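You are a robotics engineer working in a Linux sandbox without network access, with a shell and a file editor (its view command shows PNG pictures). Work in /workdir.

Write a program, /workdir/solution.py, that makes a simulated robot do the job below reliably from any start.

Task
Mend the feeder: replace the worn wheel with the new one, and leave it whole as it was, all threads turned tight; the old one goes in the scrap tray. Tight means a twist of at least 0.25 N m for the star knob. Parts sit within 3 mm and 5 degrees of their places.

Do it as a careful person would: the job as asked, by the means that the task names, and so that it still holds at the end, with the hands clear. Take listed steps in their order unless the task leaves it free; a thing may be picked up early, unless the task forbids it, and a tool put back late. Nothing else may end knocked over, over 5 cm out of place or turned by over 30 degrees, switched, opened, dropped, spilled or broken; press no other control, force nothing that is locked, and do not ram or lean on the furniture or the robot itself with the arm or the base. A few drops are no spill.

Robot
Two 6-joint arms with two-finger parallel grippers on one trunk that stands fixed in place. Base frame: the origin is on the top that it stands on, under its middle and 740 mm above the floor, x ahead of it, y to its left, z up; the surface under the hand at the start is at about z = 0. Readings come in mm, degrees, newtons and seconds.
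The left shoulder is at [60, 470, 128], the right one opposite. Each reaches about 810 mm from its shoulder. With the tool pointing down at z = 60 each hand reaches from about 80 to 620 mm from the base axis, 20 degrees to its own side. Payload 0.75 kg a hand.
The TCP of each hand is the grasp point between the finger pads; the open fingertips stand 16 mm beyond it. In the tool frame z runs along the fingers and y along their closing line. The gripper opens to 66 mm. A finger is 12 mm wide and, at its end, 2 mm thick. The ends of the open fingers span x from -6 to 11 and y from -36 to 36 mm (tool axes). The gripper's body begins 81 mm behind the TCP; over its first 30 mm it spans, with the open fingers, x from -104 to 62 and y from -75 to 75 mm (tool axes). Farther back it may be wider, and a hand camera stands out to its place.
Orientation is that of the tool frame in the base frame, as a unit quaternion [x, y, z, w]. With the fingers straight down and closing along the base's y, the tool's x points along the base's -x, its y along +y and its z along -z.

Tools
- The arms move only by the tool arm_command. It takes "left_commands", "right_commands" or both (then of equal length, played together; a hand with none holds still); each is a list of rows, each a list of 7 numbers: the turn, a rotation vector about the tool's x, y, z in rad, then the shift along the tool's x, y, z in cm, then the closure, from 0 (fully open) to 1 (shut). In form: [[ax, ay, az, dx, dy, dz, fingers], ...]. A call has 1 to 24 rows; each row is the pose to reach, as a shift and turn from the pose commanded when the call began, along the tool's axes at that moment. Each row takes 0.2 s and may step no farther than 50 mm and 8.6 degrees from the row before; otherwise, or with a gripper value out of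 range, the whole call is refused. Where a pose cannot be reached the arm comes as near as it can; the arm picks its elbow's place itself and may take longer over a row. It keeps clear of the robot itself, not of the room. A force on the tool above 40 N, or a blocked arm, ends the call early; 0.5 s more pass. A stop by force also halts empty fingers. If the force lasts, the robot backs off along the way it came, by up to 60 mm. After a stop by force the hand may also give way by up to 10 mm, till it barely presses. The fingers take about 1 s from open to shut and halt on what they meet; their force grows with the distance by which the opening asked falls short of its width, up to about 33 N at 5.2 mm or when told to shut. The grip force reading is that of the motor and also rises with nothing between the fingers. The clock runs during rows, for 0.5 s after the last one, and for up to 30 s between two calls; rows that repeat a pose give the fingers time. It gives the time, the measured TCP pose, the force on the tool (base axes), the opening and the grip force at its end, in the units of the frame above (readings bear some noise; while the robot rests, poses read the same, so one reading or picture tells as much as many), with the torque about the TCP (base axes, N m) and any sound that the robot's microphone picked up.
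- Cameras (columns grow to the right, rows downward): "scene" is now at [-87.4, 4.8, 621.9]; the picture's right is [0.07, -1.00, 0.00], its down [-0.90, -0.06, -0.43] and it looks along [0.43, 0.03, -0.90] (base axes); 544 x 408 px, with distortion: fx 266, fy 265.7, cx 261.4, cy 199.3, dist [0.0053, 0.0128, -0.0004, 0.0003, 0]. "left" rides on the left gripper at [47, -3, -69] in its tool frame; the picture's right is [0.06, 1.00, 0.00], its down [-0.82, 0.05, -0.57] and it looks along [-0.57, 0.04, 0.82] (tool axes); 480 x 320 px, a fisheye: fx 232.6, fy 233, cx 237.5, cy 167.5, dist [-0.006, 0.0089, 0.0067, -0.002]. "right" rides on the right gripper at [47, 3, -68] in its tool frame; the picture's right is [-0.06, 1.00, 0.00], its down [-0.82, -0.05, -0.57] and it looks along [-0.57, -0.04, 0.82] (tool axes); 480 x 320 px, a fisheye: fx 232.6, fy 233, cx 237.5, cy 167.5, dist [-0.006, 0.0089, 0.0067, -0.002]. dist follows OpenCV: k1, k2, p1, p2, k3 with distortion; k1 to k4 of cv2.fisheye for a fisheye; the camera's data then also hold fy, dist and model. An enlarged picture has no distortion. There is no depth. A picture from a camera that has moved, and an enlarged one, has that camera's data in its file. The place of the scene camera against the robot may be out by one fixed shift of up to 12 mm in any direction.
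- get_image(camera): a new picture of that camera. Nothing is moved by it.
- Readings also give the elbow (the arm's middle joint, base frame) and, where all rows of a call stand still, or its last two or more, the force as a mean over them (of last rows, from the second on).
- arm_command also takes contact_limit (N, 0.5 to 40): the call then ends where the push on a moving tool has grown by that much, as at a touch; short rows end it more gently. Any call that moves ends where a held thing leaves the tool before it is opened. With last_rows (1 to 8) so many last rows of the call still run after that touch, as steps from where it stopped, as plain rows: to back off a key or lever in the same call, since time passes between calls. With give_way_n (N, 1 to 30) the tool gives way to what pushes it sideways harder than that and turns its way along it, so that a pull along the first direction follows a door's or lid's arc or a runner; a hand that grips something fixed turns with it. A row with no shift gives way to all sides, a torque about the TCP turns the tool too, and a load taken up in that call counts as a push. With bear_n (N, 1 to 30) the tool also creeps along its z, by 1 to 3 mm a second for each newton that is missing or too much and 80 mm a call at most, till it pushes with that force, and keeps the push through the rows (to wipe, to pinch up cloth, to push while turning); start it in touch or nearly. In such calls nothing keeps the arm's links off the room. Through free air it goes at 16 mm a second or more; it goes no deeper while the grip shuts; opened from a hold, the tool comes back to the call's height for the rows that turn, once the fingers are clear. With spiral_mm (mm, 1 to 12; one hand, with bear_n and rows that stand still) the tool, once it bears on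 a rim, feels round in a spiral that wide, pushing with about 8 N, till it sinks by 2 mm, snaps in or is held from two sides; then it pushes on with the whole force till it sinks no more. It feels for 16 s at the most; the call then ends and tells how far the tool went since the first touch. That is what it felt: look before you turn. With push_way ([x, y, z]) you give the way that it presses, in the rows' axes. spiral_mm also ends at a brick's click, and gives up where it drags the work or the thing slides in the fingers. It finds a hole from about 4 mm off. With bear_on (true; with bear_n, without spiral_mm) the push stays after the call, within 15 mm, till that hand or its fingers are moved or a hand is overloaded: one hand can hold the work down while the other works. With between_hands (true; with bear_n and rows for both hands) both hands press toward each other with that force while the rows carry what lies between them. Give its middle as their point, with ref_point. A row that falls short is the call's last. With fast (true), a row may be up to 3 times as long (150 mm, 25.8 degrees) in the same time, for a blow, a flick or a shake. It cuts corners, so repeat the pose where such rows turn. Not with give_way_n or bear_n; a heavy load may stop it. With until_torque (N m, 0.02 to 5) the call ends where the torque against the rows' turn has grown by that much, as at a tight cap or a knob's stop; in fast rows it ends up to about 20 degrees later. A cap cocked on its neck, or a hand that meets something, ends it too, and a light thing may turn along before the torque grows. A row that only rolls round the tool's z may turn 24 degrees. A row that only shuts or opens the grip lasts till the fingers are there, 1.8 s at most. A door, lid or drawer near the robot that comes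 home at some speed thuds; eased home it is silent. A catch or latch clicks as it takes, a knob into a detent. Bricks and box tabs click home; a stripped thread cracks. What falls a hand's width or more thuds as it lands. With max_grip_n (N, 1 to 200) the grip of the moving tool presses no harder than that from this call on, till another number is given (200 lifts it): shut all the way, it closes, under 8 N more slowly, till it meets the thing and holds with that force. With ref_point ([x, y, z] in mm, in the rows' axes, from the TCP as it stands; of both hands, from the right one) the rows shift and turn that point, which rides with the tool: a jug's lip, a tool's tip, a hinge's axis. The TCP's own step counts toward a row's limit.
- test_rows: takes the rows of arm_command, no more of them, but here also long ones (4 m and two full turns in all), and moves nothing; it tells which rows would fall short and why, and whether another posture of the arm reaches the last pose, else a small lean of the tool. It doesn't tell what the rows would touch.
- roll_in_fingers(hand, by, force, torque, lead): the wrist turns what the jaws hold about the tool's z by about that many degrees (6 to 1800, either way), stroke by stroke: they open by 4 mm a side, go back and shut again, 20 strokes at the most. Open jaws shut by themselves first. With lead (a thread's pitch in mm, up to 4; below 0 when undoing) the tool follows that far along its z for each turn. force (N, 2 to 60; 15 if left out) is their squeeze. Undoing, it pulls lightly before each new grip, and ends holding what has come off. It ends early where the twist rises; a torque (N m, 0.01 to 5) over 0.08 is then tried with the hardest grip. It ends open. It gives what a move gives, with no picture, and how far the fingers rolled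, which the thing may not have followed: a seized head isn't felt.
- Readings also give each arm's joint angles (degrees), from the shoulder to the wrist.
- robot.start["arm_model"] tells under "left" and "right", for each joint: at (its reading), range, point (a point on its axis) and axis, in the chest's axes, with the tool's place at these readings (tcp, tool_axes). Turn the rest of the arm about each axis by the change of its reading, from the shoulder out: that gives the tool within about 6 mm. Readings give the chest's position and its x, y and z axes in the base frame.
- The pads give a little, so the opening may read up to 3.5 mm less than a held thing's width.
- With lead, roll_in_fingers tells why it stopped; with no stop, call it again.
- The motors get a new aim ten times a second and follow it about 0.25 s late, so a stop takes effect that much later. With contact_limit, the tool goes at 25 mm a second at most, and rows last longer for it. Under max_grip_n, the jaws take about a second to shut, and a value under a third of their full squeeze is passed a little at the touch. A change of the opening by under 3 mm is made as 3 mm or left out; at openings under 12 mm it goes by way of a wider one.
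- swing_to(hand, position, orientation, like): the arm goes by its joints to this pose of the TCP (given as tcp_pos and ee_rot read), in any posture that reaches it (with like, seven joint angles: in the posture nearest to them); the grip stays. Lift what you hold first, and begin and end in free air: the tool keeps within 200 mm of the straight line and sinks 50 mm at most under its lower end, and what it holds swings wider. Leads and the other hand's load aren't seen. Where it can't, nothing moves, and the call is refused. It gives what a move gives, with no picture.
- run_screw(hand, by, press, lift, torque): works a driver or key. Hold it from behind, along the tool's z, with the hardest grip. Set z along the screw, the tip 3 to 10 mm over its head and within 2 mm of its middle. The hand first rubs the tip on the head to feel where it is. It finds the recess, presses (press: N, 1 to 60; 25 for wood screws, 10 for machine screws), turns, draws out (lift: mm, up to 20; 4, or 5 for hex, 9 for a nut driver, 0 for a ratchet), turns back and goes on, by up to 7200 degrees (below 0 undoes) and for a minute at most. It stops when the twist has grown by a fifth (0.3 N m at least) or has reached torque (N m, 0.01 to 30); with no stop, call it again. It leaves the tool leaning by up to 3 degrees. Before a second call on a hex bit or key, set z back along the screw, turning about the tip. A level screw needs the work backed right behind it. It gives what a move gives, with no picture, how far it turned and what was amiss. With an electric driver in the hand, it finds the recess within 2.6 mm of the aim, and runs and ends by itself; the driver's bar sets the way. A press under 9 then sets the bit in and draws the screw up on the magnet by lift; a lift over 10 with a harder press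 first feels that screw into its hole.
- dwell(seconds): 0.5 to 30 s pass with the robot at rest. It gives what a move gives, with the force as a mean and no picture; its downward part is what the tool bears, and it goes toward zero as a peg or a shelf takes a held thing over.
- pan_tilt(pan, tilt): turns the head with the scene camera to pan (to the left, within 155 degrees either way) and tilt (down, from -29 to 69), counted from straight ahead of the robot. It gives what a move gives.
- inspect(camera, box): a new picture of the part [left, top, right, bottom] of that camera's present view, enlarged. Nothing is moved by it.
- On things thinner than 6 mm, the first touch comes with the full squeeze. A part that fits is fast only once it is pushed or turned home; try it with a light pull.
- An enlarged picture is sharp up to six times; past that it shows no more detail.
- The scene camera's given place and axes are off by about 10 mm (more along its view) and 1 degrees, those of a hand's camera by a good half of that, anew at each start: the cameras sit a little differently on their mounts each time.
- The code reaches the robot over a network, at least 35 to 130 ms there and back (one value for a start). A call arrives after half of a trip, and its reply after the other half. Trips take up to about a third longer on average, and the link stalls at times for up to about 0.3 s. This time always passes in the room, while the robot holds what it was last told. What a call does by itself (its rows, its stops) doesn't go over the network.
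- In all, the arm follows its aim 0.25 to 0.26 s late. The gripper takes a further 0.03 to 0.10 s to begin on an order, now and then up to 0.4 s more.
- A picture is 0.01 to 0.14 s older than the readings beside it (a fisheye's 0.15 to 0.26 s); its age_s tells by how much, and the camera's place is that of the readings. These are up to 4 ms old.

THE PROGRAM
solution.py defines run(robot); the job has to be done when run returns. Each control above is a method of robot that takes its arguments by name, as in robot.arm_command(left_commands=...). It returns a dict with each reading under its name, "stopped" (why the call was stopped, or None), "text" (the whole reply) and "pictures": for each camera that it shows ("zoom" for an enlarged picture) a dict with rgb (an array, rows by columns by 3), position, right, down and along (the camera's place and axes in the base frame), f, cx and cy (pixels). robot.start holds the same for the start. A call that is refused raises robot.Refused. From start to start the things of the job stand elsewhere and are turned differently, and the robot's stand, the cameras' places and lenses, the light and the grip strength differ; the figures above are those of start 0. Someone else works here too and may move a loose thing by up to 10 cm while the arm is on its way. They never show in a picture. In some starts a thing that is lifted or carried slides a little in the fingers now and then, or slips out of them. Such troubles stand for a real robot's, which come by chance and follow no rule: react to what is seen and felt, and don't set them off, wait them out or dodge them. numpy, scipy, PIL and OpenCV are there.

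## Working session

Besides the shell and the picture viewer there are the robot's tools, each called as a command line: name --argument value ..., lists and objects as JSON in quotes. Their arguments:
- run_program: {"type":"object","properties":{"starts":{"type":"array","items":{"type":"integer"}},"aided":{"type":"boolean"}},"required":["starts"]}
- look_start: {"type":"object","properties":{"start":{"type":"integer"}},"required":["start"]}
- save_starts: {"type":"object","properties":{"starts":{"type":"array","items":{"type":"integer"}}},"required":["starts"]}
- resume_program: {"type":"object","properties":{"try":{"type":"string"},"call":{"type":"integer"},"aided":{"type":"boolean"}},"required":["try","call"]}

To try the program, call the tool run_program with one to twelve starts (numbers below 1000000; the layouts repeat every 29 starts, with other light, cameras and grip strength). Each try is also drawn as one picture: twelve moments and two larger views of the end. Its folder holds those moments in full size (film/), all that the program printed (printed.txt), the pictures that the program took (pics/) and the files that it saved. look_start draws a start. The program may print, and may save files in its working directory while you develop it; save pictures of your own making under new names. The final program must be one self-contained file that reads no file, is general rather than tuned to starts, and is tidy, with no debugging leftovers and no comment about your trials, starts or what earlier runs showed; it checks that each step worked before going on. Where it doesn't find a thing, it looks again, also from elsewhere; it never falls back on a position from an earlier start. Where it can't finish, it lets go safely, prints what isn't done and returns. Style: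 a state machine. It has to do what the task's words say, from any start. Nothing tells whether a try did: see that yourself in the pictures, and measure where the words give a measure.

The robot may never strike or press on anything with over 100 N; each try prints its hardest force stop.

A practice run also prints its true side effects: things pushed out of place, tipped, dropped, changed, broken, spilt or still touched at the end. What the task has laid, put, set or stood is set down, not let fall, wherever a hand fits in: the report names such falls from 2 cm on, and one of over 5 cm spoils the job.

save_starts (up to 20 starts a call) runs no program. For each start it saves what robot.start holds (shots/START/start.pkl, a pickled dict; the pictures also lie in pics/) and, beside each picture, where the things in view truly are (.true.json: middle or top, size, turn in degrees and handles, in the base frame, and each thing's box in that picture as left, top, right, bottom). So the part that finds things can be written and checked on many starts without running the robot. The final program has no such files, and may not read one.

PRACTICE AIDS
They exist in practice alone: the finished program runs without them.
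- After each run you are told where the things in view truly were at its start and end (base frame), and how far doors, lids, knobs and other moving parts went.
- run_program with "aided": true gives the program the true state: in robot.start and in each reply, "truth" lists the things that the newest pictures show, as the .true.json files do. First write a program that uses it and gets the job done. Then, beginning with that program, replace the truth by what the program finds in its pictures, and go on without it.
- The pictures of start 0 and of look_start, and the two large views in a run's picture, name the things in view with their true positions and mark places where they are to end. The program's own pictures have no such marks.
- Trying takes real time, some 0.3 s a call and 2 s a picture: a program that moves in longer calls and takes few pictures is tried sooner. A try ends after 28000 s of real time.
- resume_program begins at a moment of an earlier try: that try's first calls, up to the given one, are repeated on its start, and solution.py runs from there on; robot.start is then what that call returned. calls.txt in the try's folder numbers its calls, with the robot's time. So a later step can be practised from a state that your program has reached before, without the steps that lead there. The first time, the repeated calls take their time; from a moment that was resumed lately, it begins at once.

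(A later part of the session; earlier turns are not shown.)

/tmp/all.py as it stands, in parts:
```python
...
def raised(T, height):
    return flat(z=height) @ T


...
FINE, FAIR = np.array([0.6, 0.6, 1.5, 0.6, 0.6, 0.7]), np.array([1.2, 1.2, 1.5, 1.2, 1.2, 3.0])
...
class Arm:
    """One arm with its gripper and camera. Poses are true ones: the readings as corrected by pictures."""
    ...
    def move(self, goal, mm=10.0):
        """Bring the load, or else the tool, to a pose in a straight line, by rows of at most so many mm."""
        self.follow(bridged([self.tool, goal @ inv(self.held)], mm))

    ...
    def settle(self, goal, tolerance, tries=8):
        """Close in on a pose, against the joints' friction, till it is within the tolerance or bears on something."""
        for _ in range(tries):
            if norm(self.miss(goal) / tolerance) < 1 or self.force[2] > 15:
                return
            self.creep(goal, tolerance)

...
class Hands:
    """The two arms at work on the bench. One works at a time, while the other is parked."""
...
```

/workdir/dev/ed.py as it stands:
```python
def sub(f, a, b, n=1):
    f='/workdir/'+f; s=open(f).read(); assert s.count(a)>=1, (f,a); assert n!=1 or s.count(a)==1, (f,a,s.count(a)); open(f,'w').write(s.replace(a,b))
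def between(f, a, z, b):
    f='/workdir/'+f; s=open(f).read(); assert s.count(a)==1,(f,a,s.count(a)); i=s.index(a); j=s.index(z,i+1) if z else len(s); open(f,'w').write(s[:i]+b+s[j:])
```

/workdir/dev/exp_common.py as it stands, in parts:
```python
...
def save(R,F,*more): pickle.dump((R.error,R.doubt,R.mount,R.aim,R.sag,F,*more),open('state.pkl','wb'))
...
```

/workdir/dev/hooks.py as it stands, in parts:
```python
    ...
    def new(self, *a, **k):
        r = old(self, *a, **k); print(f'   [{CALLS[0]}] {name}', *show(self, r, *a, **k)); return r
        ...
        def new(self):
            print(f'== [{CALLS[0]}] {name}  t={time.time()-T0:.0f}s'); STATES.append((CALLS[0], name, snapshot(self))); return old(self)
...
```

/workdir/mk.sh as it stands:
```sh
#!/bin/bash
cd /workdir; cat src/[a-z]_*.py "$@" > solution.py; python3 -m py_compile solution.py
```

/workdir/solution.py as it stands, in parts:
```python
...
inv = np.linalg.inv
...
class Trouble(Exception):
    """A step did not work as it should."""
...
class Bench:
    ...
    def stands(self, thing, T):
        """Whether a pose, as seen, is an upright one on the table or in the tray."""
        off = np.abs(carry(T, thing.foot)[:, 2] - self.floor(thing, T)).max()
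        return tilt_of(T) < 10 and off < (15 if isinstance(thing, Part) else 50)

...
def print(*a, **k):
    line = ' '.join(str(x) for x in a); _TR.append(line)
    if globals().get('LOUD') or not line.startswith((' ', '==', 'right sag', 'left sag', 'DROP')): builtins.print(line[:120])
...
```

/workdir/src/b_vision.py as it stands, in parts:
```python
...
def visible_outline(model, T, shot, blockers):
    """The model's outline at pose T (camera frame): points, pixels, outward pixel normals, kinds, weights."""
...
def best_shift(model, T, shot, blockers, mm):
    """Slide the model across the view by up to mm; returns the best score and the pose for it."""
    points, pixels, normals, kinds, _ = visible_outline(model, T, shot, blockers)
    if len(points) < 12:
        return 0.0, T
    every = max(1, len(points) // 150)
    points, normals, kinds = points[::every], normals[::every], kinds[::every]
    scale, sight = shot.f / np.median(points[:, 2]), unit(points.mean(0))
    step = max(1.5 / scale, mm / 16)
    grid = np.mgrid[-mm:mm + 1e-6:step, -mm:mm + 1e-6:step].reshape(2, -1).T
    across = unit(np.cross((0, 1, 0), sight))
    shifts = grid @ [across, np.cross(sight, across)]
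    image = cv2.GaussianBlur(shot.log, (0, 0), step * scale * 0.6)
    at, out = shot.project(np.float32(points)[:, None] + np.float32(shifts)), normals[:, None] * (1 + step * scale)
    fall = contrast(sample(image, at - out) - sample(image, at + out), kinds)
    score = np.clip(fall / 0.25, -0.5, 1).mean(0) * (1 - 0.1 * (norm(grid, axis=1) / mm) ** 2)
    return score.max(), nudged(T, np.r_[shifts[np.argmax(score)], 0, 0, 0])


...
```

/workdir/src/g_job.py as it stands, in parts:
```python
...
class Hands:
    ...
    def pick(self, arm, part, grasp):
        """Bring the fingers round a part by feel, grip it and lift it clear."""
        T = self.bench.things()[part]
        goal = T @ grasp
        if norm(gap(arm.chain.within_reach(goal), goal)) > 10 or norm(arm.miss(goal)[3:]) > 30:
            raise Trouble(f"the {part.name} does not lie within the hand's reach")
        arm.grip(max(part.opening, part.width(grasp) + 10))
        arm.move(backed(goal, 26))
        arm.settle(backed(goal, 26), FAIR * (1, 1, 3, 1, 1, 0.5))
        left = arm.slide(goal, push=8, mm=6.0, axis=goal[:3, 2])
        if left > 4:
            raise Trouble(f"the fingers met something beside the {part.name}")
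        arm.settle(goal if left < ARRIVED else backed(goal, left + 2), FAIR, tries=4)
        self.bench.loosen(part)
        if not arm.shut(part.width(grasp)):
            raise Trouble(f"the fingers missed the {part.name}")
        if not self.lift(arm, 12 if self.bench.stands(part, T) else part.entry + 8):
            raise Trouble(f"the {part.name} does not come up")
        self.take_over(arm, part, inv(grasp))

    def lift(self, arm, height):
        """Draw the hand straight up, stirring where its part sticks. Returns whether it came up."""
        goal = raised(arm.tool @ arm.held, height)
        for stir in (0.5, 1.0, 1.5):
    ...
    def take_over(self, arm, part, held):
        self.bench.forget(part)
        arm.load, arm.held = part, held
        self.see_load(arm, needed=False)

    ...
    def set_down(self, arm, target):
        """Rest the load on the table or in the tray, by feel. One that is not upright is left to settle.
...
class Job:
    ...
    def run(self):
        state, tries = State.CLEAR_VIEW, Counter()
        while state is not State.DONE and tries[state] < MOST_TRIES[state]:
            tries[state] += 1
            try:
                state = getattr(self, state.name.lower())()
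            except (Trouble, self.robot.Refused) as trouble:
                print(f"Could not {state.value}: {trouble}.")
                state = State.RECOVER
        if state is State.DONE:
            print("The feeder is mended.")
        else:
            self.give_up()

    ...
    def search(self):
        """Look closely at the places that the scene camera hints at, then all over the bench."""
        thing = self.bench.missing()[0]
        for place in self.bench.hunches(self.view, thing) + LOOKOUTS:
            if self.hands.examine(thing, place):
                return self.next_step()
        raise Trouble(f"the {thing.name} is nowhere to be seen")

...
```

```bash
cd /workdir; ls pics start0/pics runs/003_start2 runs/003_start2/pics | head -60
```

```text
pics:

runs/003_start2:
calls.txt
film
film.png
pics
printed.txt
solution.py

runs/003_start2/pics:
000_left.json
000_left.png
000_right.json
000_right.png
000_scene.json
000_scene.png
001_zoom.json
001_zoom.png
002_zoom.json
002_zoom.png
003_zoom.json
003_zoom.png
004_zoom.json
004_zoom.png
005_zoom.json
005_zoom.png
006_zoom.json
006_zoom.png
007_zoom.json
007_zoom.png

start0/pics:
000_left.json
000_left.png
000_right.json
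000_right.png
000_scene.json
000_scene.png
```

```bash
cd /workdir; for r in 019_start16 020_start33 023_start42 022_start2; do echo $r; grep -A22 "left the tool" runs/$r/trace.txt | grep -E "find (worn|scrap)" | head -2 | cut -c1-150; done; cat runs/035_start66/printed.txt | cut -c1-200; cat runs/003_start2/solution.py | head -40
```

```text
019_start16
   [344] find scrap tray True [214.95 199.74   0.   108.65]
020_start33
   [338] find scrap tray True [230.11 348.     0.    64.71]
   [343] find worn wheel False None
023_start42
   [338] find scrap tray True [247.16 229.74   0.    79.1 ] tilt 0
   [340] find worn wheel True [300.79 -35.38  34.29 -40.73] tilt 0
022_start2
   [378] find scrap tray True [230.73 153.24   0.    92.06] tilt 0
Could not fit the new wheel: the new wheel is not where it was.
Could not put the bridge plate back: stopped in row 4 (right hand): the held thing left the tool; the commanded pose is 
Could not pick up a fallen part: stopped in row 14 (right hand): the held thing left the tool; the commanded pose is now
The star knob is tight, with 0.46 N m.
The feeder is mended.
calls 872 real 1334s cpu 98s
import numpy as np, cv2
def run(robot):
    def z(name, box):
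        r = robot.inspect(camera="scene", box=box)
        p = r["pictures"]["zoom"]
        print(name, {k:(v if k!='rgb' else v.shape) for k,v in p.items()})
        print(r["text"])
    z("leaflet",[660-480+0,95,330,215])
    z("feeder",[225,205,305,265])
    z("wheel",[295,215,340,255])
    z("l1",[175,120,265,180])
    z("l2",[235,115,325,175])
    z("l3",[180,160,270,222])
    z("l4",[235,155,325,215])
```

```bash
cd /workdir; python3 - <<'E'
from PIL import Image
ims=[Image.open(f'runs/003_start2/pics/{i:03d}_zoom.png') for i in range(1,8)]
W=Image.new('RGB',(544*3,408*3))
for i,m in enumerate(ims): W.paste(m.resize((544,408)),(i%3*544,i//3*408))
W.save('/tmp/a.png')
E
```

```text
(no output)
```

View /tmp/a.png

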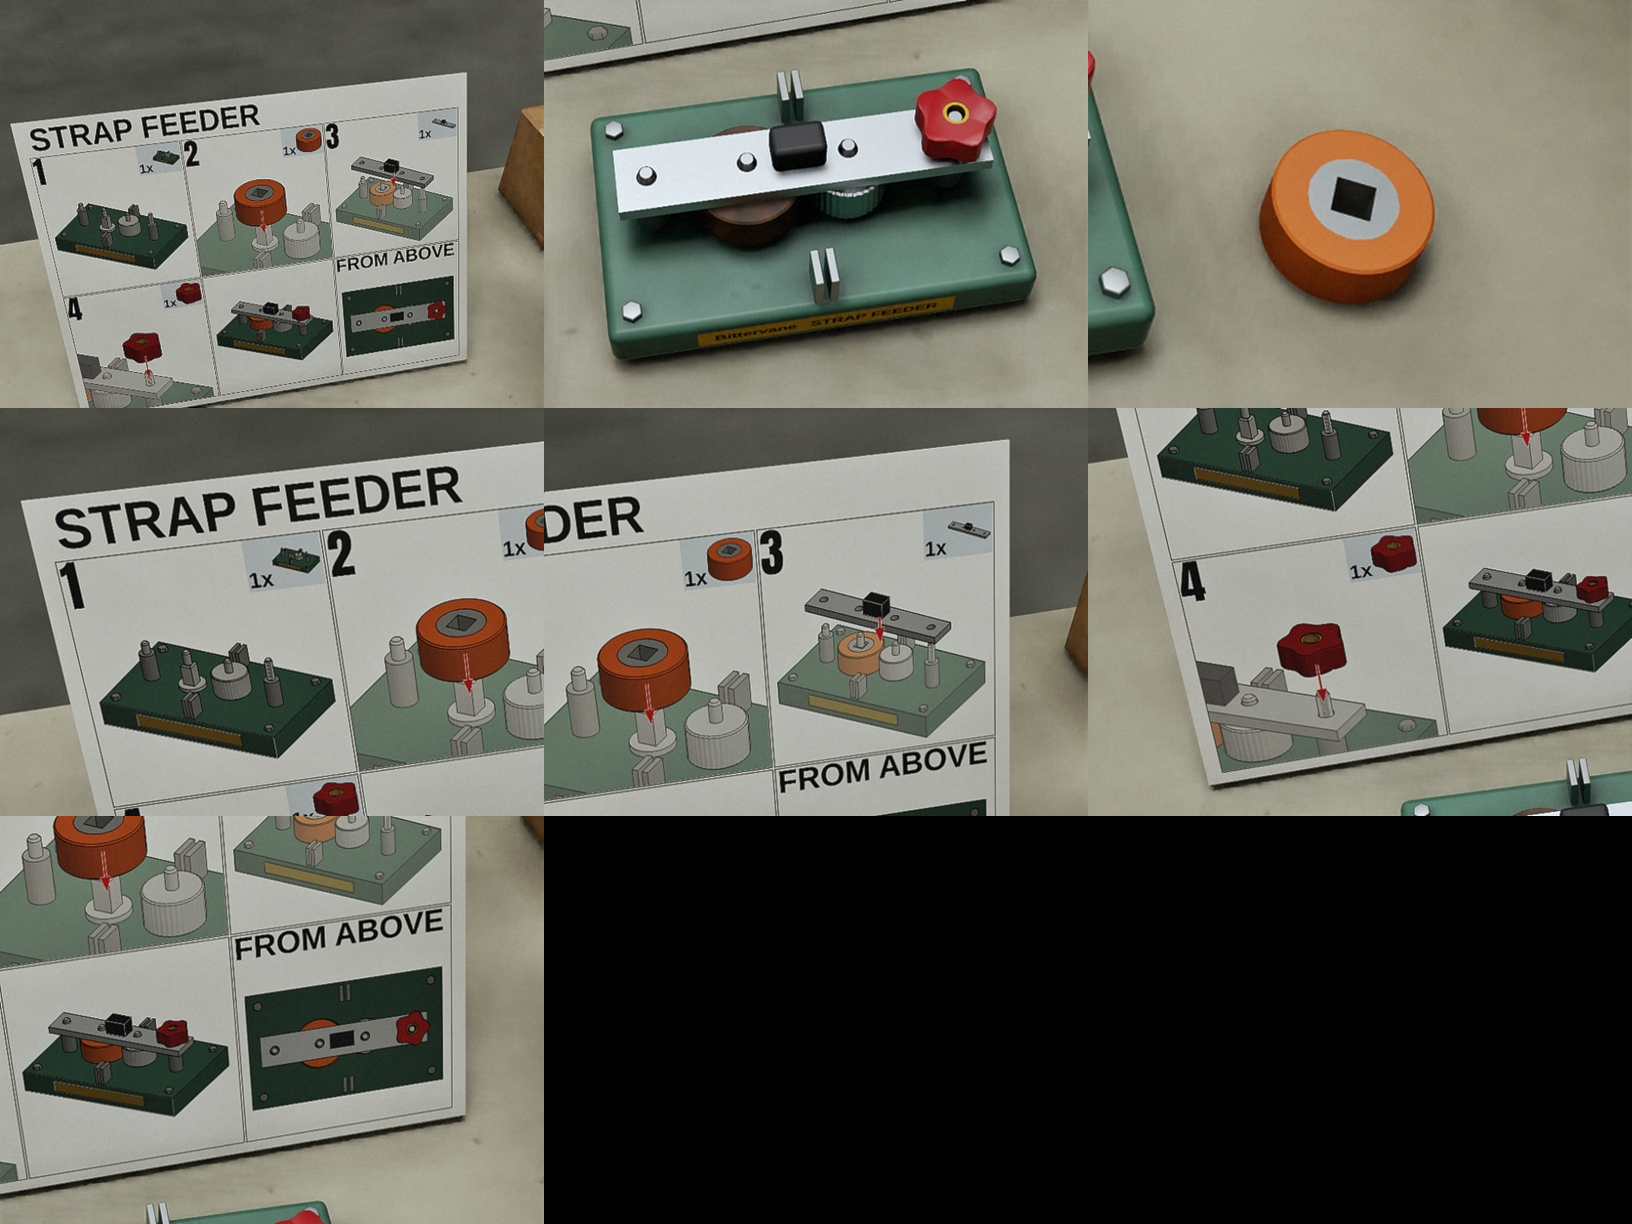

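```bash
cd /workdir; python3 - <<'E'
exec(open('dev/ed.py').read())
f='src/g_job.py'
sub(f,'''            raise Trouble(f"the {part.name} does not come up")
        self.take_over(arm, part, inv(grasp))
''','''            raise Trouble(f"the {part.name} does not come up")
        self.take_over(arm, part, inv(grasp))
        if self.bench.stands(part, T) and (arm.held - inv(grasp))[2, 3] > 7:
            self.set_down(arm, T)
            raise Trouble(f"the {part.name} slid down to the fingertips")
''')
E
./mk.sh; python3 - <<'E'
import ast,re,collections
src=open('/workdir/solution.py').read()
t=ast.parse(src)
defs=set()
for n in ast.walk(t):
    if isinstance(n,(ast.FunctionDef,ast.ClassDef)): defs.add(n.name)
    elif isinstance(n,ast.Name) and isinstance(n.ctx,ast.Store): defs.add(n.id)
    elif isinstance(n,ast.Attribute) and isinstance(n.ctx,ast.Store): defs.add(n.attr)
    elif isinstance(n,ast.arg): defs.add(n.arg)
used=set()
for n in ast.walk(t):
    if isinstance(n,ast.Name) and isinstance(n.ctx,ast.Load): used.add(n.id)
    elif isinstance(n,ast.Attribute) and isinstance(n.ctx,ast.Load): used.add(n.attr)
print('unused:',sorted(defs-used))
# unused locals / args
for f in ast.walk(t):
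    if isinstance(f,ast.FunctionDef):
        st={n.id for n in ast.walk(f) if isinstance(n,ast.Name) and isinstance(n.ctx,ast.Store)}|{a.arg for a in f.args.args}
        ld={n.id for n in ast.walk(f) if isinstance(n,ast.Name) and isinstance(n.ctx,ast.Load)}
        u=st-ld-{'self','_'}
        if u: print(f.name,u)
print([l for l in src.split('\n') if re.search(r'truth|open\(|pickle|trial|start \d|debug|print\(',l)])
print(len(src.split('\n')), max(map(len,src.split('\n'))))
E
grep -n "^ *#\|  # " solution.py
```

```text
unused: ['_', 'clear_view', 'fit_plate', 'fit_wheel', 'lift_plate', 'recover', 'rescue', 'scrap_wheel', 'start_knob', 'survey', 'tighten_knob', 'undo_knob']
best_shift {'pixels'}
outline {'eye'}
outline {'eye'}
['                print(f"Could not {state.value}: {trouble}.")', '            print("The feeder is mended.")', '                print(f"The star knob is tight, with {twist:.2f} N m.")', '                print(f"Could not free the {arm.side} hand: {trouble}.")', '        print("Not done: " + "; ".join(step.value for step in self.steps_left()) + ".")']
1913 120
27:# ---------------------------------------------------------------- poses
128:# ---------------------------------------------------------------- fitting outlines to pictures
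130:# An edge is known by the colour channel (weights on log R, G, B) that falls from its inside outward.
131:# The last kinds allow two channels: brown may lie on green or on red, and bare metal mirrors the room.
415:# ---------------------------------------------------------------- the things (origin under them)
622:# Points on the outside of the gripper's body, its camera and the wrist, in the tool's frame.
628:# ---------------------------------------------------------------- cameras
630:# The bench is mapped on a level grid.
779:# ---------------------------------------------------------------- an arm
785:# Tolerances: for a slide, and for poses (x, y, z and the turns about them).
893:        # What separates the true pose from the read one: joint zeros, the base's place, a local rest.
901:    # -- readings and their correction
956:    # -- commands
993:    # -- motion
1076:    # -- its shape
1099:# ---------------------------------------------------------------- the bench
1101:SLANT_A_COST = 8.0  # degrees that a fallen part is left from upright, for each unit of cost
1102:HUNCH_HEIGHT = 22.0  # where the search for a fallen part begins: between the table and the feeder's top
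1191:    # -- seeing
1285:    # -- planning
1338:# ---------------------------------------------------------------- handling the parts
1340:TIGHT, TIGHTENING = 0.25, 0.45  # N m: what is asked, and what is aimed at
1344:HOPELESS = 40.0  # an effort at which a grasp is not tried
1378:    # -- looking
1488:    # -- taking
1570:    # -- putting
1635:    # -- the knob
1692:# ---------------------------------------------------------------- the job
1710:# Where the hands search when nothing hints at a thing's place, and how often a state may be entered.
1756:    # -- finding the things
1785:    # -- taking the feeder apart
1821:    # -- putting it together
1866:    # -- after trouble
```

```bash
cd /workdir; python3 - <<'E'
exec(open('dev/ed.py').read())
sub('src/b_vision.py','''    points, pixels, normals, kinds, _ = visible_outline(model, T, shot, blockers)
    if len(points) < 12:
        return 0.0, T''','''    points, _, normals, kinds, _ = visible_outline(model, T, shot, blockers)
    if len(points) < 12:
        return 0.0, T''')
sub('src/g_job.py','''            except (Trouble, self.robot.Refused) as trouble:
                print(f"Could not {state.value}''','''            except (Trouble, self.robot.Refused, np.linalg.LinAlgError) as trouble:
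                print(f"Could not {state.value}''')
E
./mk.sh dev/hooks.py; python3 dev/fake.py 3 2>&1 | tail -4 | cut -c1-200
```

```text
The star knob is tight, with 0.48 N m.
The feeder is mended.
calls 502 real 8s cpu 9s
RESULT 3 rows 1658 mast 40 qmin [ -3. -34.  28. -12.  46. -90.] qmax [ 84.  39. 148.   8. 120.  66.]
```

run_program --starts '[66,52,61]'

```text
start 66: the program ran to its end; ended at 948 s after 779 calls; force stops 0; side effects: none; picture: runs/036_start66/film.png
truly, at the start (base frame, mm): strap feeder middle [329.0, -7.0, 42.0], turned -114.0 degrees; new wheel middle [314.0, -200.0, 12.0], turned 25.0 degrees; bridge plate middle [330.0, -5.0, 73.0], turned -114.0 degrees; star knob middle [302.0, -70.0, 77.0], turned -114.0 degrees; worn wheel middle [341.0, 18.0, 46.0], turned -114.0 degrees; scrap tray top [351.0, 217.0, 4.0], turned -97.0 degrees; scrap tray middle [351.0, 217.0, 20.0], turned -97.0 degrees; leaflet middle [557.0, 66.0, 133.0], turned -87.0 degrees
truly, at the end (base frame, mm): strap feeder middle [329.0, -7.0, 42.0], turned -114.0 degrees; new wheel middle [341.0, 19.0, 46.0], turned 66.0 degrees; bridge plate middle [330.0, -5.0, 73.0], turned -114.0 degrees; star knob middle [302.0, -70.0, 77.0], turned 70.0 degrees; worn wheel middle [350.0, 217.0, 16.0], turned 144.0 degrees; scrap tray top [351.0, 217.0, 4.0], turned -97.0 degrees; scrap tray middle [351.0, 217.0, 20.0], turned -97.0 degrees; supplies carton middle [590.0, -525.0, 65.0], turned -86.0 degrees; tape roll middle [600.0, 505.0, 24.0], turned 0.0 degrees
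Could not fit the new wheel: stopped in row 7 (right hand): the held thing left the tool; the commanded pose is now the 
The star knob is tight, with 0.48 N m.
The feeder is mended.
calls 779 real 1468s cpu 74s

start 52: the program ran to its end; ended at 842 s after 731 calls; force stops 0; side effects: none; picture: runs/036_start52/film.png
truly, at the start (base frame, mm): strap feeder middle [285.0, 10.0, 42.0], turned -50.0 degrees; new wheel middle [126.0, -103.0, 12.0], turned -2.0 degrees; bridge plate middle [284.0, 11.0, 73.0], turned -50.0 degrees; star knob middle [328.0, -42.0, 77.0], turned -50.0 degrees; worn wheel middle [267.0, 31.0, 46.0], turned -50.0 degrees; scrap tray top [231.0, 269.0, 4.0], turned -88.0 degrees; scrap tray middle [231.0, 269.0, 20.0], turned -88.0 degrees; leaflet middle [534.0, 13.0, 133.0], turned -84.0 degrees; tape roll middle [600.0, 505.0, 24.0], turned 0.0 degrees
truly, at the end (base frame, mm): strap feeder middle [285.0, 10.0, 42.0], turned -50.0 degrees; new wheel middle [267.0, 31.0, 46.0], turned 40.0 degrees; bridge plate middle [284.0, 10.0, 73.0], turned -50.0 degrees; star knob middle [328.0, -43.0, 77.0], turned 57.0 degrees; worn wheel middle [231.0, 271.0, 16.0], turned -28.0 degrees; scrap tray top [231.0, 269.0, 4.0], turned -88.0 degrees; scrap tray middle [231.0, 269.0, 20.0], turned -88.0 degrees; supplies carton middle [590.0, -525.0, 65.0], turned -86.0 degrees; tape roll middle [600.0, 505.0, 24.0], turned 0.0 degrees
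The star knob is tight, with 0.49 N m.
The feeder is mended.
calls 731 real 1332s cpu 54s

start 61: the program ran to its end; ended at 786 s after 689 calls; force stops 0; side effects: none; picture: runs/036_start61/film.png
truly, at the start (base frame, mm): strap feeder middle [180.0, -68.0, 42.0], turned -68.0 degrees; new wheel middle [137.0, -321.0, 12.0], turned 84.0 degrees; bridge plate middle [180.0, -66.0, 73.0], turned -68.0 degrees; star knob middle [206.0, -131.0, 77.0], turned -68.0 degrees; worn wheel middle [170.0, -42.0, 46.0], turned -68.0 degrees; scrap tray top [181.0, 214.0, 4.0], turned -118.0 degrees; tape roll middle [550.0, 455.0, 24.0], turned 0.0 degrees; supplies carton middle [540.0, -575.0, 65.0], turned -86.0 degrees; leaflet middle [499.0, -109.0, 133.0], turned -81.0 degrees; scrap tray middle [181.0, 214.0, 20.0], turned -118.0 degrees
truly, at the end (base frame, mm): strap feeder middle [180.0, -68.0, 42.0], turned -68.0 degrees; new wheel middle [170.0, -42.0, 46.0], turned 112.0 degrees; bridge plate middle [179.0, -67.0, 73.0], turned -68.0 degrees; star knob middle [206.0, -131.0, 77.0], turned 106.0 degrees; worn wheel middle [181.0, 213.0, 16.0], turned -28.0 degrees; scrap tray top [181.0, 213.0, 4.0], turned -118.0 degrees; scrap tray middle [181.0, 213.0, 20.0], turned -118.0 degrees; supplies carton middle [540.0, -575.0, 65.0], turned -86.0 degrees; tape roll middle [550.0, 455.0, 24.0], turned 0.0 degrees
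The star knob is tight, with 0.51 N m.
The feeder is mended.
calls 689 real 1263s cpu 52s
```

```bash
cd /workdir; cat > dev/x_high.py <<'E'

_HIGH=set(); _CUR=[None]
_pick=Hands.pick
def pick(self, arm, part, grasp):
    _CUR[0] = part if part not in self.bench.seated and part not in _HIGH else None
    try: return _pick(self, arm, part, grasp)
    finally: _CUR[0]=None
Hands.pick=pick
_shut=Arm.shut
def shut(self, width):
    if _CUR[0]:
        _HIGH.add(_CUR[0]); g=raised(self.tool, 9.5); self.move(g); self.settle(g, FAIR)
    return _shut(self, width)
Arm.shut=shut
E
./mk.sh dev/hooks.py dev/x_high.py
```

```text
(no output)
```

run_program --starts '[3,7]' --aided true

```text
start 3: the program ran to its end; ended at 925 s after 848 calls; force stops 0; side effects: none; picture: runs/037_start3/film.png
truly, at the start (base frame, mm): strap feeder middle [180.0, -68.0, 42.0], turned -68.0 degrees; new wheel middle [137.0, -321.0, 12.0], turned 84.0 degrees; bridge plate middle [180.0, -66.0, 73.0], turned -68.0 degrees; star knob middle [206.0, -131.0, 77.0], turned -68.0 degrees; worn wheel middle [170.0, -42.0, 46.0], turned -68.0 degrees; scrap tray top [181.0, 214.0, 4.0], turned -118.0 degrees; leaflet middle [499.0, -109.0, 133.0], turned -81.0 degrees; scrap tray middle [181.0, 214.0, 20.0], turned -118.0 degrees; supplies carton middle [540.0, -575.0, 65.0], turned -86.0 degrees
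truly, at the end (base frame, mm): strap feeder middle [180.0, -68.0, 42.0], turned -68.0 degrees; new wheel middle [170.0, -42.0, 46.0], turned 21.0 degrees; bridge plate middle [179.0, -66.0, 73.0], turned -68.0 degrees; star knob middle [206.0, -131.0, 77.0], turned 175.0 degrees; worn wheel middle [181.0, 214.0, 16.0], turned -42.0 degrees; scrap tray top [181.0, 214.0, 4.0], turned -118.0 degrees; scrap tray middle [181.0, 214.0, 20.0], turned -118.0 degrees; supplies carton middle [540.0, -575.0, 65.0], turned -86.0 degrees; tape roll middle [550.0, 455.0, 24.0], turned 0.0 degrees
Could not fit the new wheel: the new wheel slid down to the fingertips.
Could not put the bridge plate back: the bridge plate slid down to the fingertips.
Could not put the star knob back: the star knob slid down to the fingertips.
The star knob is tight, with 0.53 N m.
The feeder is mended.
calls 848 real 1439s cpu 60s

start 7: the program ran to its end; ended at 982 s after 859 calls; force stops 0; side effects: none; picture: runs/037_start7/film.png
truly, at the start (base frame, mm): strap feeder middle [263.0, -103.0, 42.0], turned -107.0 degrees; new wheel middle [123.0, -124.0, 12.0], turned 118.0 degrees; bridge plate middle [264.0, -101.0, 73.0], turned -107.0 degrees; star knob middle [244.0, -168.0, 77.0], turned -107.0 degrees; worn wheel middle [271.0, -76.0, 46.0], turned -107.0 degrees; scrap tray top [136.0, 130.0, 4.0], turned -92.0 degrees; leaflet middle [478.0, -50.0, 133.0], turned -94.0 degrees; scrap tray middle [136.0, 130.0, 20.0], turned -92.0 degrees; supplies carton middle [540.0, -575.0, 65.0], turned -86.0 degrees
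truly, at the end (base frame, mm): strap feeder middle [263.0, -103.0, 42.0], turned -107.0 degrees; new wheel middle [272.0, -76.0, 46.0], turned 73.0 degrees; bridge plate middle [264.0, -101.0, 73.0], turned -107.0 degrees; star knob middle [244.0, -168.0, 77.0], turned -147.0 degrees; worn wheel middle [135.0, 110.0, 16.0], turned 118.0 degrees; scrap tray top [136.0, 130.0, 4.0], turned -92.0 degrees; tape roll middle [550.0, 455.0, 24.0], turned 0.0 degrees; supplies carton middle [540.0, -575.0, 65.0], turned -86.0 degrees; scrap tray middle [136.0, 130.0, 20.0], turned -92.0 degrees
Could not fit the new wheel: the new wheel slid down to the fingertips.
Could not put the bridge plate back: the bridge plate slid down to the fingertips.
Could not put the star knob back: the star knob slid down to the fingertips.
Could not put the star knob back: the star knob is not where it was.
The star knob is tight, with 0.49 N m.
The feeder is mended.
calls 859 real 1517s cpu 76s
```

```bash
cd /workdir; ./mk.sh; rm -rf old/src_038; cp -r src old/src_038; cp solution.py old/solution_038.py; grep -c "hooks\|_HIGH\|pickle" solution.py; tail -5 solution.py; python3 -c "import solution; print('imports ok')"; md5sum solution.py
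```

```text
0
        print("Not done: " + "; ".join(step.value for step in self.steps_left()) + ".")


def run(robot):
    Job(robot).run()
imports ok
d2f6cec9cfc100d62a72799ee8620cae  solution.py
```

run_program --starts '[71,72,73,74,75,76,77,78,79,80,81,82]'

```text
start 71: the program ran to its end; ended at 886 s after 704 calls; force stops 0; side effects: none; picture: runs/038_start71/film.png
truly, at the start (base frame, mm): strap feeder middle [307.0, -45.0, 42.0], turned -41.0 degrees; new wheel middle [229.0, -342.0, 12.0], turned 88.0 degrees; bridge plate middle [305.0, -44.0, 73.0], turned -41.0 degrees; star knob middle [358.0, -90.0, 77.0], turned -41.0 degrees; worn wheel middle [286.0, -27.0, 46.0], turned -41.0 degrees; scrap tray top [237.0, 241.0, 4.0], turned -101.0 degrees; leaflet middle [548.0, 10.0, 133.0], turned -91.0 degrees; scrap tray middle [237.0, 241.0, 20.0], turned -101.0 degrees
truly, at the end (base frame, mm): strap feeder middle [307.0, -45.0, 42.0], turned -41.0 degrees; new wheel middle [286.0, -27.0, 46.0], turned -131.0 degrees; bridge plate middle [305.0, -44.0, 73.0], turned -41.0 degrees; star knob middle [358.0, -90.0, 77.0], turned 58.0 degrees; worn wheel middle [237.0, 241.0, 16.0], turned -11.0 degrees; scrap tray top [237.0, 241.0, 4.0], turned -101.0 degrees; scrap tray middle [237.0, 241.0, 20.0], turned -101.0 degrees; supplies carton middle [590.0, -525.0, 65.0], turned -86.0 degrees; tape roll middle [600.0, 505.0, 24.0], turned 0.0 degrees
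The star knob is tight, with 0.48 N m.
The feeder is mended.

start 72: the program ran to its end; ended at 822 s after 717 calls; force stops 0; side effects: none; picture: runs/038_start72/film.png
truly, at the start (base frame, mm): strap feeder middle [203.0, -33.0, 42.0], turned -169.0 degrees; new wheel middle [268.0, -175.0, 12.0], turned -52.0 degrees; bridge plate middle [205.0, -33.0, 73.0], turned -169.0 degrees; star knob middle [136.0, -46.0, 77.0], turned -169.0 degrees; worn wheel middle [230.0, -28.0, 46.0], turned -169.0 degrees; scrap tray top [223.0, 247.0, 4.0], turned -67.0 degrees; leaflet middle [510.0, 96.0, 133.0], turned -94.0 degrees; scrap tray middle [223.0, 247.0, 20.0], turned -67.0 degrees
truly, at the end (base frame, mm): strap feeder middle [203.0, -33.0, 42.0], turned -169.0 degrees; new wheel middle [230.0, -28.0, 46.0], turned -79.0 degrees; bridge plate middle [205.0, -32.0, 73.0], turned -169.0 degrees; star knob middle [136.0, -46.0, 77.0], turned -62.0 degrees; worn wheel middle [221.0, 242.0, 16.0], turned -171.0 degrees; scrap tray top [223.0, 247.0, 4.0], turned -67.0 degrees; scrap tray middle [223.0, 247.0, 20.0], turned -67.0 degrees; supplies carton middle [590.0, -525.0, 65.0], turned -86.0 degrees; tape roll middle [600.0, 505.0, 24.0], turned 0.0 degrees
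The star knob is tight, with 0.46 N m.
The feeder is mended.

start 73: the program ran to its end; ended at 802 s after 705 calls; force stops 0; side effects: none; picture: runs/038_start73/film.png
truly, at the start (base frame, mm): strap feeder middle [151.0, 1.0, 42.0], turned -98.0 degrees; new wheel middle [87.0, -287.0, 12.0], turned 175.0 degrees; bridge plate middle [151.0, 3.0, 73.0], turned -98.0 degrees; star knob middle [141.0, -67.0, 77.0], turned -98.0 degrees; worn wheel middle [155.0, 28.0, 46.0], turned -98.0 degrees; scrap tray top [267.0, 228.0, 4.0], turned -79.0 degrees; leaflet middle [416.0, -157.0, 133.0], turned -106.0 degrees; scrap tray middle [267.0, 228.0, 20.0], turned -79.0 degrees
truly, at the end (base frame, mm): strap feeder middle [151.0, 1.0, 42.0], turned -98.0 degrees; new wheel middle [155.0, 28.0, 46.0], turned 172.0 degrees; bridge plate middle [151.0, 3.0, 73.0], turned -98.0 degrees; star knob middle [141.0, -67.0, 77.0], turned 83.0 degrees; worn wheel middle [266.0, 227.0, 16.0], turned -49.0 degrees; scrap tray top [268.0, 227.0, 4.0], turned -79.0 degrees; supplies carton middle [490.0, -525.0, 65.0], turned -86.0 degrees; scrap tray middle [268.0, 227.0, 20.0], turned -79.0 degrees; tape roll middle [500.0, 505.0, 24.0], turned 0.0 degrees; leaflet middle [416.0, -157.0, 133.0], turned -106.0 degrees
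Could not put the star knob back: the star knob is not where it was.
The star knob is tight, with 0.55 N m.
The feeder is mended.

start 74: the program ran to its end; ended at 831 s after 720 calls; force stops 0; side effects: none; picture: runs/038_start74/film.png
truly, at the start (base frame, mm): strap feeder middle [309.0, -83.0, 42.0], turned -82.0 degrees; new wheel middle [171.0, -200.0, 12.0], turned -146.0 degrees; bridge plate middle [309.0, -81.0, 73.0], turned -82.0 degrees; star knob middle [319.0, -150.0, 77.0], turned -82.0 degrees; worn wheel middle [305.0, -55.0, 46.0], turned -82.0 degrees; scrap tray top [220.0, 197.0, 4.0], turned -71.0 degrees; scrap tray middle [220.0, 197.0, 20.0], turned -71.0 degrees; leaflet middle [545.0, -111.0, 133.0], turned -94.0 degrees
truly, at the end (base frame, mm): strap feeder middle [309.0, -83.0, 42.0], turned -82.0 degrees; new wheel middle [305.0, -55.0, 46.0], turned -82.0 degrees; bridge plate middle [309.0, -81.0, 73.0], turned -82.0 degrees; star knob middle [319.0, -150.0, 77.0], turned 92.0 degrees; worn wheel middle [220.0, 198.0, 16.0], turned -41.0 degrees; scrap tray top [220.0, 197.0, 4.0], turned -71.0 degrees; scrap tray middle [220.0, 197.0, 20.0], turned -71.0 degrees; supplies carton middle [590.0, -575.0, 65.0], turned -86.0 degrees; tape roll middle [600.0, 455.0, 24.0], turned 0.0 degrees
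The star knob is tight, with 0.51 N m.
The feeder is mended.

start 75: the program ran to its end; ended at 892 s after 792 calls; force stops 0; side effects: none; picture: runs/038_start75/film.png
truly, at the start (base frame, mm): strap feeder middle [199.0, -47.0, 42.0], turned -53.0 degrees; new wheel middle [206.0, -353.0, 12.0], turned -17.0 degrees; bridge plate middle [198.0, -45.0, 73.0], turned -53.0 degrees; star knob middle [240.0, -101.0, 77.0], turned -53.0 degrees; worn wheel middle [182.0, -24.0, 46.0], turned -53.0 degrees; scrap tray top [151.0, 204.0, 4.0], turned -123.0 degrees; leaflet middle [476.0, -105.0, 133.0], turned -87.0 degrees; scrap tray middle [151.0, 204.0, 20.0], turned -123.0 degrees; supplies carton middle [490.0, -575.0, 65.0], turned -86.0 degrees
truly, at the end (base frame, mm): strap feeder middle [199.0, -47.0, 42.0], turned -53.0 degrees; new wheel middle [182.0, -24.0, 46.0], turned 127.0 degrees; bridge plate middle [198.0, -44.0, 73.0], turned -53.0 degrees; star knob middle [240.0, -101.0, 77.0], turned 56.0 degrees; worn wheel middle [151.0, 205.0, 16.0], turned -34.0 degrees; scrap tray top [151.0, 204.0, 4.0], turned -123.0 degrees; supplies carton middle [490.0, -575.0, 65.0], turned -86.0 degrees; tape roll middle [500.0, 455.0, 24.0], turned 0.0 degrees; scrap tray middle [151.0, 204.0, 20.0], turned -123.0 degrees
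Could not fit the new wheel: the new wheel is not where it was.
Could not put the bridge plate back: stopped in row 6 (right hand): the held thing left the tool; the commanded pose is now the measured one.
The star knob is tight, with 0.47 N m.
The feeder is mended.

start 76: the program ran to its end; ended at 828 s after 725 calls; force stops 0; side effects: none; picture: runs/038_start76/film.png
truly, at the start (base frame, mm): strap feeder middle [225.0, -100.0, 42.0], turned -81.0 degrees; new wheel middle [198.0, -342.0, 12.0], turned 13.0 degrees; bridge plate middle [224.0, -98.0, 73.0], turned -81.0 degrees; star knob middle [236.0, -167.0, 77.0], turned -81.0 degrees; worn wheel middle [220.0, -73.0, 46.0], turned -81.0 degrees; scrap tray top [219.0, 155.0, 4.0], turned -113.0 degrees; scrap tray middle [219.0, 155.0, 20.0], turned -113.0 degrees; leaflet middle [516.0, -74.0, 133.0], turned -94.0 degrees; supplies carton middle [590.0, -575.0, 65.0], turned -86.0 degrees
truly, at the end (base frame, mm): strap feeder middle [225.0, -100.0, 42.0], turned -81.0 degrees; new wheel middle [221.0, -72.0, 46.0], turned 99.0 degrees; bridge plate middle [224.0, -98.0, 73.0], turned -81.0 degrees; star knob middle [236.0, -167.0, 77.0], turned 167.0 degrees; worn wheel middle [218.0, 155.0, 16.0], turned -23.0 degrees; scrap tray top [219.0, 155.0, 4.0], turned -113.0 degrees; scrap tray middle [219.0, 155.0, 20.0], turned -113.0 degrees; supplies carton middle [590.0, -575.0, 65.0], turned -86.0 degrees; tape roll middle [600.0, 455.0, 24.0], turned 0.0 degrees
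Could not put the bridge plate back: stopped in row 5 (right hand): the held thing left the tool; the commanded pose is now the measured one.
Could not put the star knob back: the star knob is not where it was.
The star knob is tight, with 0.49 N m.
The feeder is mended.

start 77: the program ran to its end; ended at 801 s after 738 calls; force stops 0; side effects: none; picture: runs/038_start77/film.png
truly, at the start (base frame, mm): strap feeder middle [344.0, -48.0, 42.0], turned -98.0 degrees; new wheel middle [117.0, -198.0, 12.0], turned 3.0 degrees; bridge plate middle [344.0, -46.0, 73.0], turned -98.0 degrees; star knob middle [334.0, -115.0, 77.0], turned -98.0 degrees; worn wheel middle [348.0, -20.0, 46.0], turned -98.0 degrees; scrap tray top [243.0, 232.0, 4.0], turned -111.0 degrees; leaflet middle [552.0, -9.0, 133.0], turned -86.0 degrees; scrap tray middle [243.0, 232.0, 20.0], turned -111.0 degrees; supplies carton middle [590.0, -425.0, 65.0], turned -86.0 degrees
truly, at the end (base frame, mm): strap feeder middle [344.0, -48.0, 42.0], turned -98.0 degrees; new wheel middle [349.0, -20.0, 46.0], turned -9.0 degrees; bridge plate middle [345.0, -45.0, 73.0], turned -99.0 degrees; star knob middle [334.0, -115.0, 77.0], turned 9.0 degrees; worn wheel middle [243.0, 232.0, 16.0], turned -81.0 degrees; scrap tray top [243.0, 231.0, 4.0], turned -111.0 degrees; scrap tray middle [243.0, 231.0, 20.0], turned -111.0 degrees; supplies carton middle [590.0, -425.0, 65.0], turned -86.0 degrees; tape roll middle [600.0, 605.0, 24.0], turned 0.0 degrees
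The star knob is tight, with 0.49 N m.
The feeder is mended.

start 78: the program ran to its end; ended at 782 s after 695 calls; force stops 0; side effects: none; picture: runs/038_start78/film.png
truly, at the start (base frame, mm): strap feeder middle [158.0, -161.0, 42.0], turned -176.0 degrees; new wheel middle [276.0, -356.0, 12.0], turned -38.0 degrees; bridge plate middle [160.0, -161.0, 73.0], turned -176.0 degrees; star knob middle [90.0, -166.0, 77.0], turned -176.0 degrees; worn wheel middle [186.0, -159.0, 46.0], turned -176.0 degrees; scrap tray top [264.0, 155.0, 4.0], turned -71.0 degrees; tape roll middle [600.0, 455.0, 24.0], turned 0.0 degrees; leaflet middle [515.0, -132.0, 133.0], turned -84.0 degrees; supplies carton middle [590.0, -575.0, 65.0], turned -86.0 degrees; scrap tray middle [264.0, 155.0, 20.0], turned -71.0 degrees
truly, at the end (base frame, mm): strap feeder middle [157.0, -163.0, 42.0], turned -175.0 degrees; new wheel middle [185.0, -160.0, 46.0], turned 6.0 degrees; bridge plate middle [160.0, -162.0, 73.0], turned -175.0 degrees; star knob middle [90.0, -169.0, 77.0], turned -133.0 degrees; worn wheel middle [261.0, 152.0, 16.0], turned -101.0 degrees; scrap tray top [264.0, 154.0, 4.0], turned -71.0 degrees; scrap tray middle [264.0, 154.0, 20.0], turned -71.0 degrees; supplies carton middle [590.0, -575.0, 65.0], turned -86.0 degrees; tape roll middle [600.0, 455.0, 24.0], turned 0.0 degrees
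The star knob is tight, with 0.47 N m.
The feeder is mended.

start 79: the program ran to its end; ended at 897 s after 772 calls; force stops 0; side effects: none; picture: runs/038_start79/film.png
truly, at the start (base frame, mm): strap feeder middle [261.0, -45.0, 42.0], turned -103.0 degrees; new wheel middle [108.0, -159.0, 12.0], turned 144.0 degrees; bridge plate middle [261.0, -43.0, 73.0], turned -103.0 degrees; star knob middle [246.0, -111.0, 77.0], turned -103.0 degrees; worn wheel middle [267.0, -18.0, 46.0], turned -103.0 degrees; scrap tray top [232.0, 188.0, 4.0], turned -115.0 degrees; leaflet middle [486.0, -52.0, 133.0], turned -82.0 degrees; scrap tray middle [232.0, 188.0, 20.0], turned -115.0 degrees
truly, at the end (base frame, mm): strap feeder middle [261.0, -45.0, 42.0], turned -103.0 degrees; new wheel middle [267.0, -18.0, 46.0], turned 77.0 degrees; bridge plate middle [262.0, -43.0, 73.0], turned -102.0 degrees; star knob middle [246.0, -111.0, 77.0], turned -61.0 degrees; worn wheel middle [233.0, 190.0, 16.0], turned -9.0 degrees; scrap tray top [232.0, 189.0, 4.0], turned -115.0 degrees; scrap tray middle [232.0, 189.0, 20.0], turned -115.0 degrees; supplies carton middle [540.0, -575.0, 65.0], turned -86.0 degrees; tape roll middle [550.0, 455.0, 24.0], turned 0.0 degrees
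Could not take the bridge plate off: stopped in row 5 (right hand): the held thing left the tool; the commanded pose is now the measured one.
Could not fit the new wheel: the new wheel is not where it was.
The star knob is tight, with 0.45 N m.
The feeder is mended.

start 80: the program ran to its end; ended at 795 s after 711 calls; force stops 0; side effects: none; picture: runs/038_start80/film.png
truly, at the start (base frame, mm): strap feeder middle [213.0, -57.0, 42.0], turned -102.0 degrees; new wheel middle [199.0, -257.0, 12.0], turned 134.0 degrees; bridge plate middle [214.0, -55.0, 73.0], turned -102.0 degrees; star knob middle [200.0, -123.0, 77.0], turned -102.0 degrees; worn wheel middle [219.0, -29.0, 46.0], turned -102.0 degrees; scrap tray top [142.0, 187.0, 4.0], turned -76.0 degrees; leaflet middle [461.0, -189.0, 133.0], turned -82.0 degrees; scrap tray middle [142.0, 187.0, 20.0], turned -76.0 degrees; supplies carton middle [540.0, -575.0, 65.0], turned -86.0 degrees
truly, at the end (base frame, mm): strap feeder middle [213.0, -57.0, 42.0], turned -101.0 degrees; new wheel middle [219.0, -29.0, 46.0], turned 169.0 degrees; bridge plate middle [213.0, -55.0, 73.0], turned -101.0 degrees; star knob middle [200.0, -123.0, 77.0], turned -8.0 degrees; worn wheel middle [142.0, 186.0, 16.0], turned 14.0 degrees; scrap tray top [142.0, 187.0, 4.0], turned -76.0 degrees; supplies carton middle [540.0, -575.0, 65.0], turned -86.0 degrees; tape roll middle [550.0, 455.0, 24.0], turned 0.0 degrees; scrap tray middle [142.0, 187.0, 20.0], turned -76.0 degrees; leaflet middle [461.0, -189.0, 133.0], turned -82.0 degrees
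The star knob is tight, with 0.51 N m.
The feeder is mended.

start 81: the program ran to its end; ended at 868 s after 745 calls; force stops 0; side effects: none; picture: runs/038_start81/film.png
truly, at the start (base frame, mm): strap feeder middle [285.0, 10.0, 42.0], turned -50.0 degrees; new wheel middle [126.0, -103.0, 12.0], turned -2.0 degrees; bridge plate middle [284.0, 11.0, 73.0], turned -50.0 degrees; star knob middle [328.0, -42.0, 77.0], turned -50.0 degrees; worn wheel middle [267.0, 31.0, 46.0], turned -50.0 degrees; scrap tray top [231.0, 269.0, 4.0], turned -88.0 degrees; scrap tray middle [231.0, 269.0, 20.0], turned -88.0 degrees; leaflet middle [534.0, 13.0, 133.0], turned -84.0 degrees
truly, at the end (base frame, mm): strap feeder middle [285.0, 10.0, 42.0], turned -50.0 degrees; new wheel middle [267.0, 32.0, 46.0], turned 40.0 degrees; bridge plate middle [284.0, 11.0, 73.0], turned -50.0 degrees; star knob middle [328.0, -43.0, 77.0], turned 54.0 degrees; worn wheel middle [231.0, 271.0, 16.0], turned -13.0 degrees; scrap tray top [231.0, 269.0, 4.0], turned -88.0 degrees; scrap tray middle [231.0, 269.0, 20.0], turned -88.0 degrees; supplies carton middle [590.0, -525.0, 65.0], turned -86.0 degrees; tape roll middle [600.0, 505.0, 24.0], turned 0.0 degrees
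The star knob is tight, with 0.50 N m.
The feeder is mended.

start 82: the program ran to its end; ended at 854 s after 718 calls; force stops 0; side effects: none; picture: runs/038_start82/film.png
truly, at the start (base frame, mm): strap feeder middle [193.0, -33.0, 42.0], turned -100.0 degrees; new wheel middle [259.0, -213.0, 12.0], turned -26.0 degrees; bridge plate middle [193.0, -31.0, 73.0], turned -100.0 degrees; star knob middle [181.0, -100.0, 77.0], turned -100.0 degrees; worn wheel middle [198.0, -5.0, 46.0], turned -100.0 degrees; scrap tray top [204.0, 267.0, 4.0], turned -86.0 degrees; leaflet middle [465.0, -118.0, 133.0], turned -76.0 degrees; scrap tray middle [204.0, 267.0, 20.0], turned -86.0 degrees
truly, at the end (base frame, mm): strap feeder middle [193.0, -33.0, 42.0], turned -100.0 degrees; new wheel middle [198.0, -6.0, 46.0], turned -12.0 degrees; bridge plate middle [193.0, -30.0, 73.0], turned -100.0 degrees; star knob middle [181.0, -100.0, 77.0], turned 79.0 degrees; worn wheel middle [204.0, 266.0, 16.0], turned -27.0 degrees; scrap tray top [204.0, 267.0, 4.0], turned -86.0 degrees; scrap tray middle [204.0, 267.0, 20.0], turned -86.0 degrees; supplies carton middle [590.0, -525.0, 65.0], turned -86.0 degrees; tape roll middle [600.0, 505.0, 24.0], turned 0.0 degrees; leaflet middle [465.0, -118.0, 133.0], turned -76.0 degrees
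The star knob is tight, with 0.65 N m.
The feeder is mended.
```

```bash
cd /workdir; md5sum solution.py runs/038_start82/solution.py; python3 - <<'E'
from PIL import Image, ImageDraw
import glob
W=Image.new('RGB',(4*400,3*300))
for i,s in enumerate(range(71,83)):
    f=sorted(glob.glob(f'runs/038_start{s}/pics/*zoom.png'))
    import json
    # last scene zoom that shows the feeder: taken in the final survey (feeder, tray, worn wheel)
    m=Image.open(f[-3]).convert('RGB').resize((400,300)); ImageDraw.Draw(m).text((5,5),str(s),fill='yellow')
    W.paste(m,(i%4*400,i//4*300))
W.save('/tmp/a.png')
E
grep -il "crack" runs/038_start*/calls.txt runs/038_start*/printed.txt
```

```text
d2f6cec9cfc100d62a72799ee8620cae  solution.py
d2f6cec9cfc100d62a72799ee8620cae  runs/038_start82/solution.py
```

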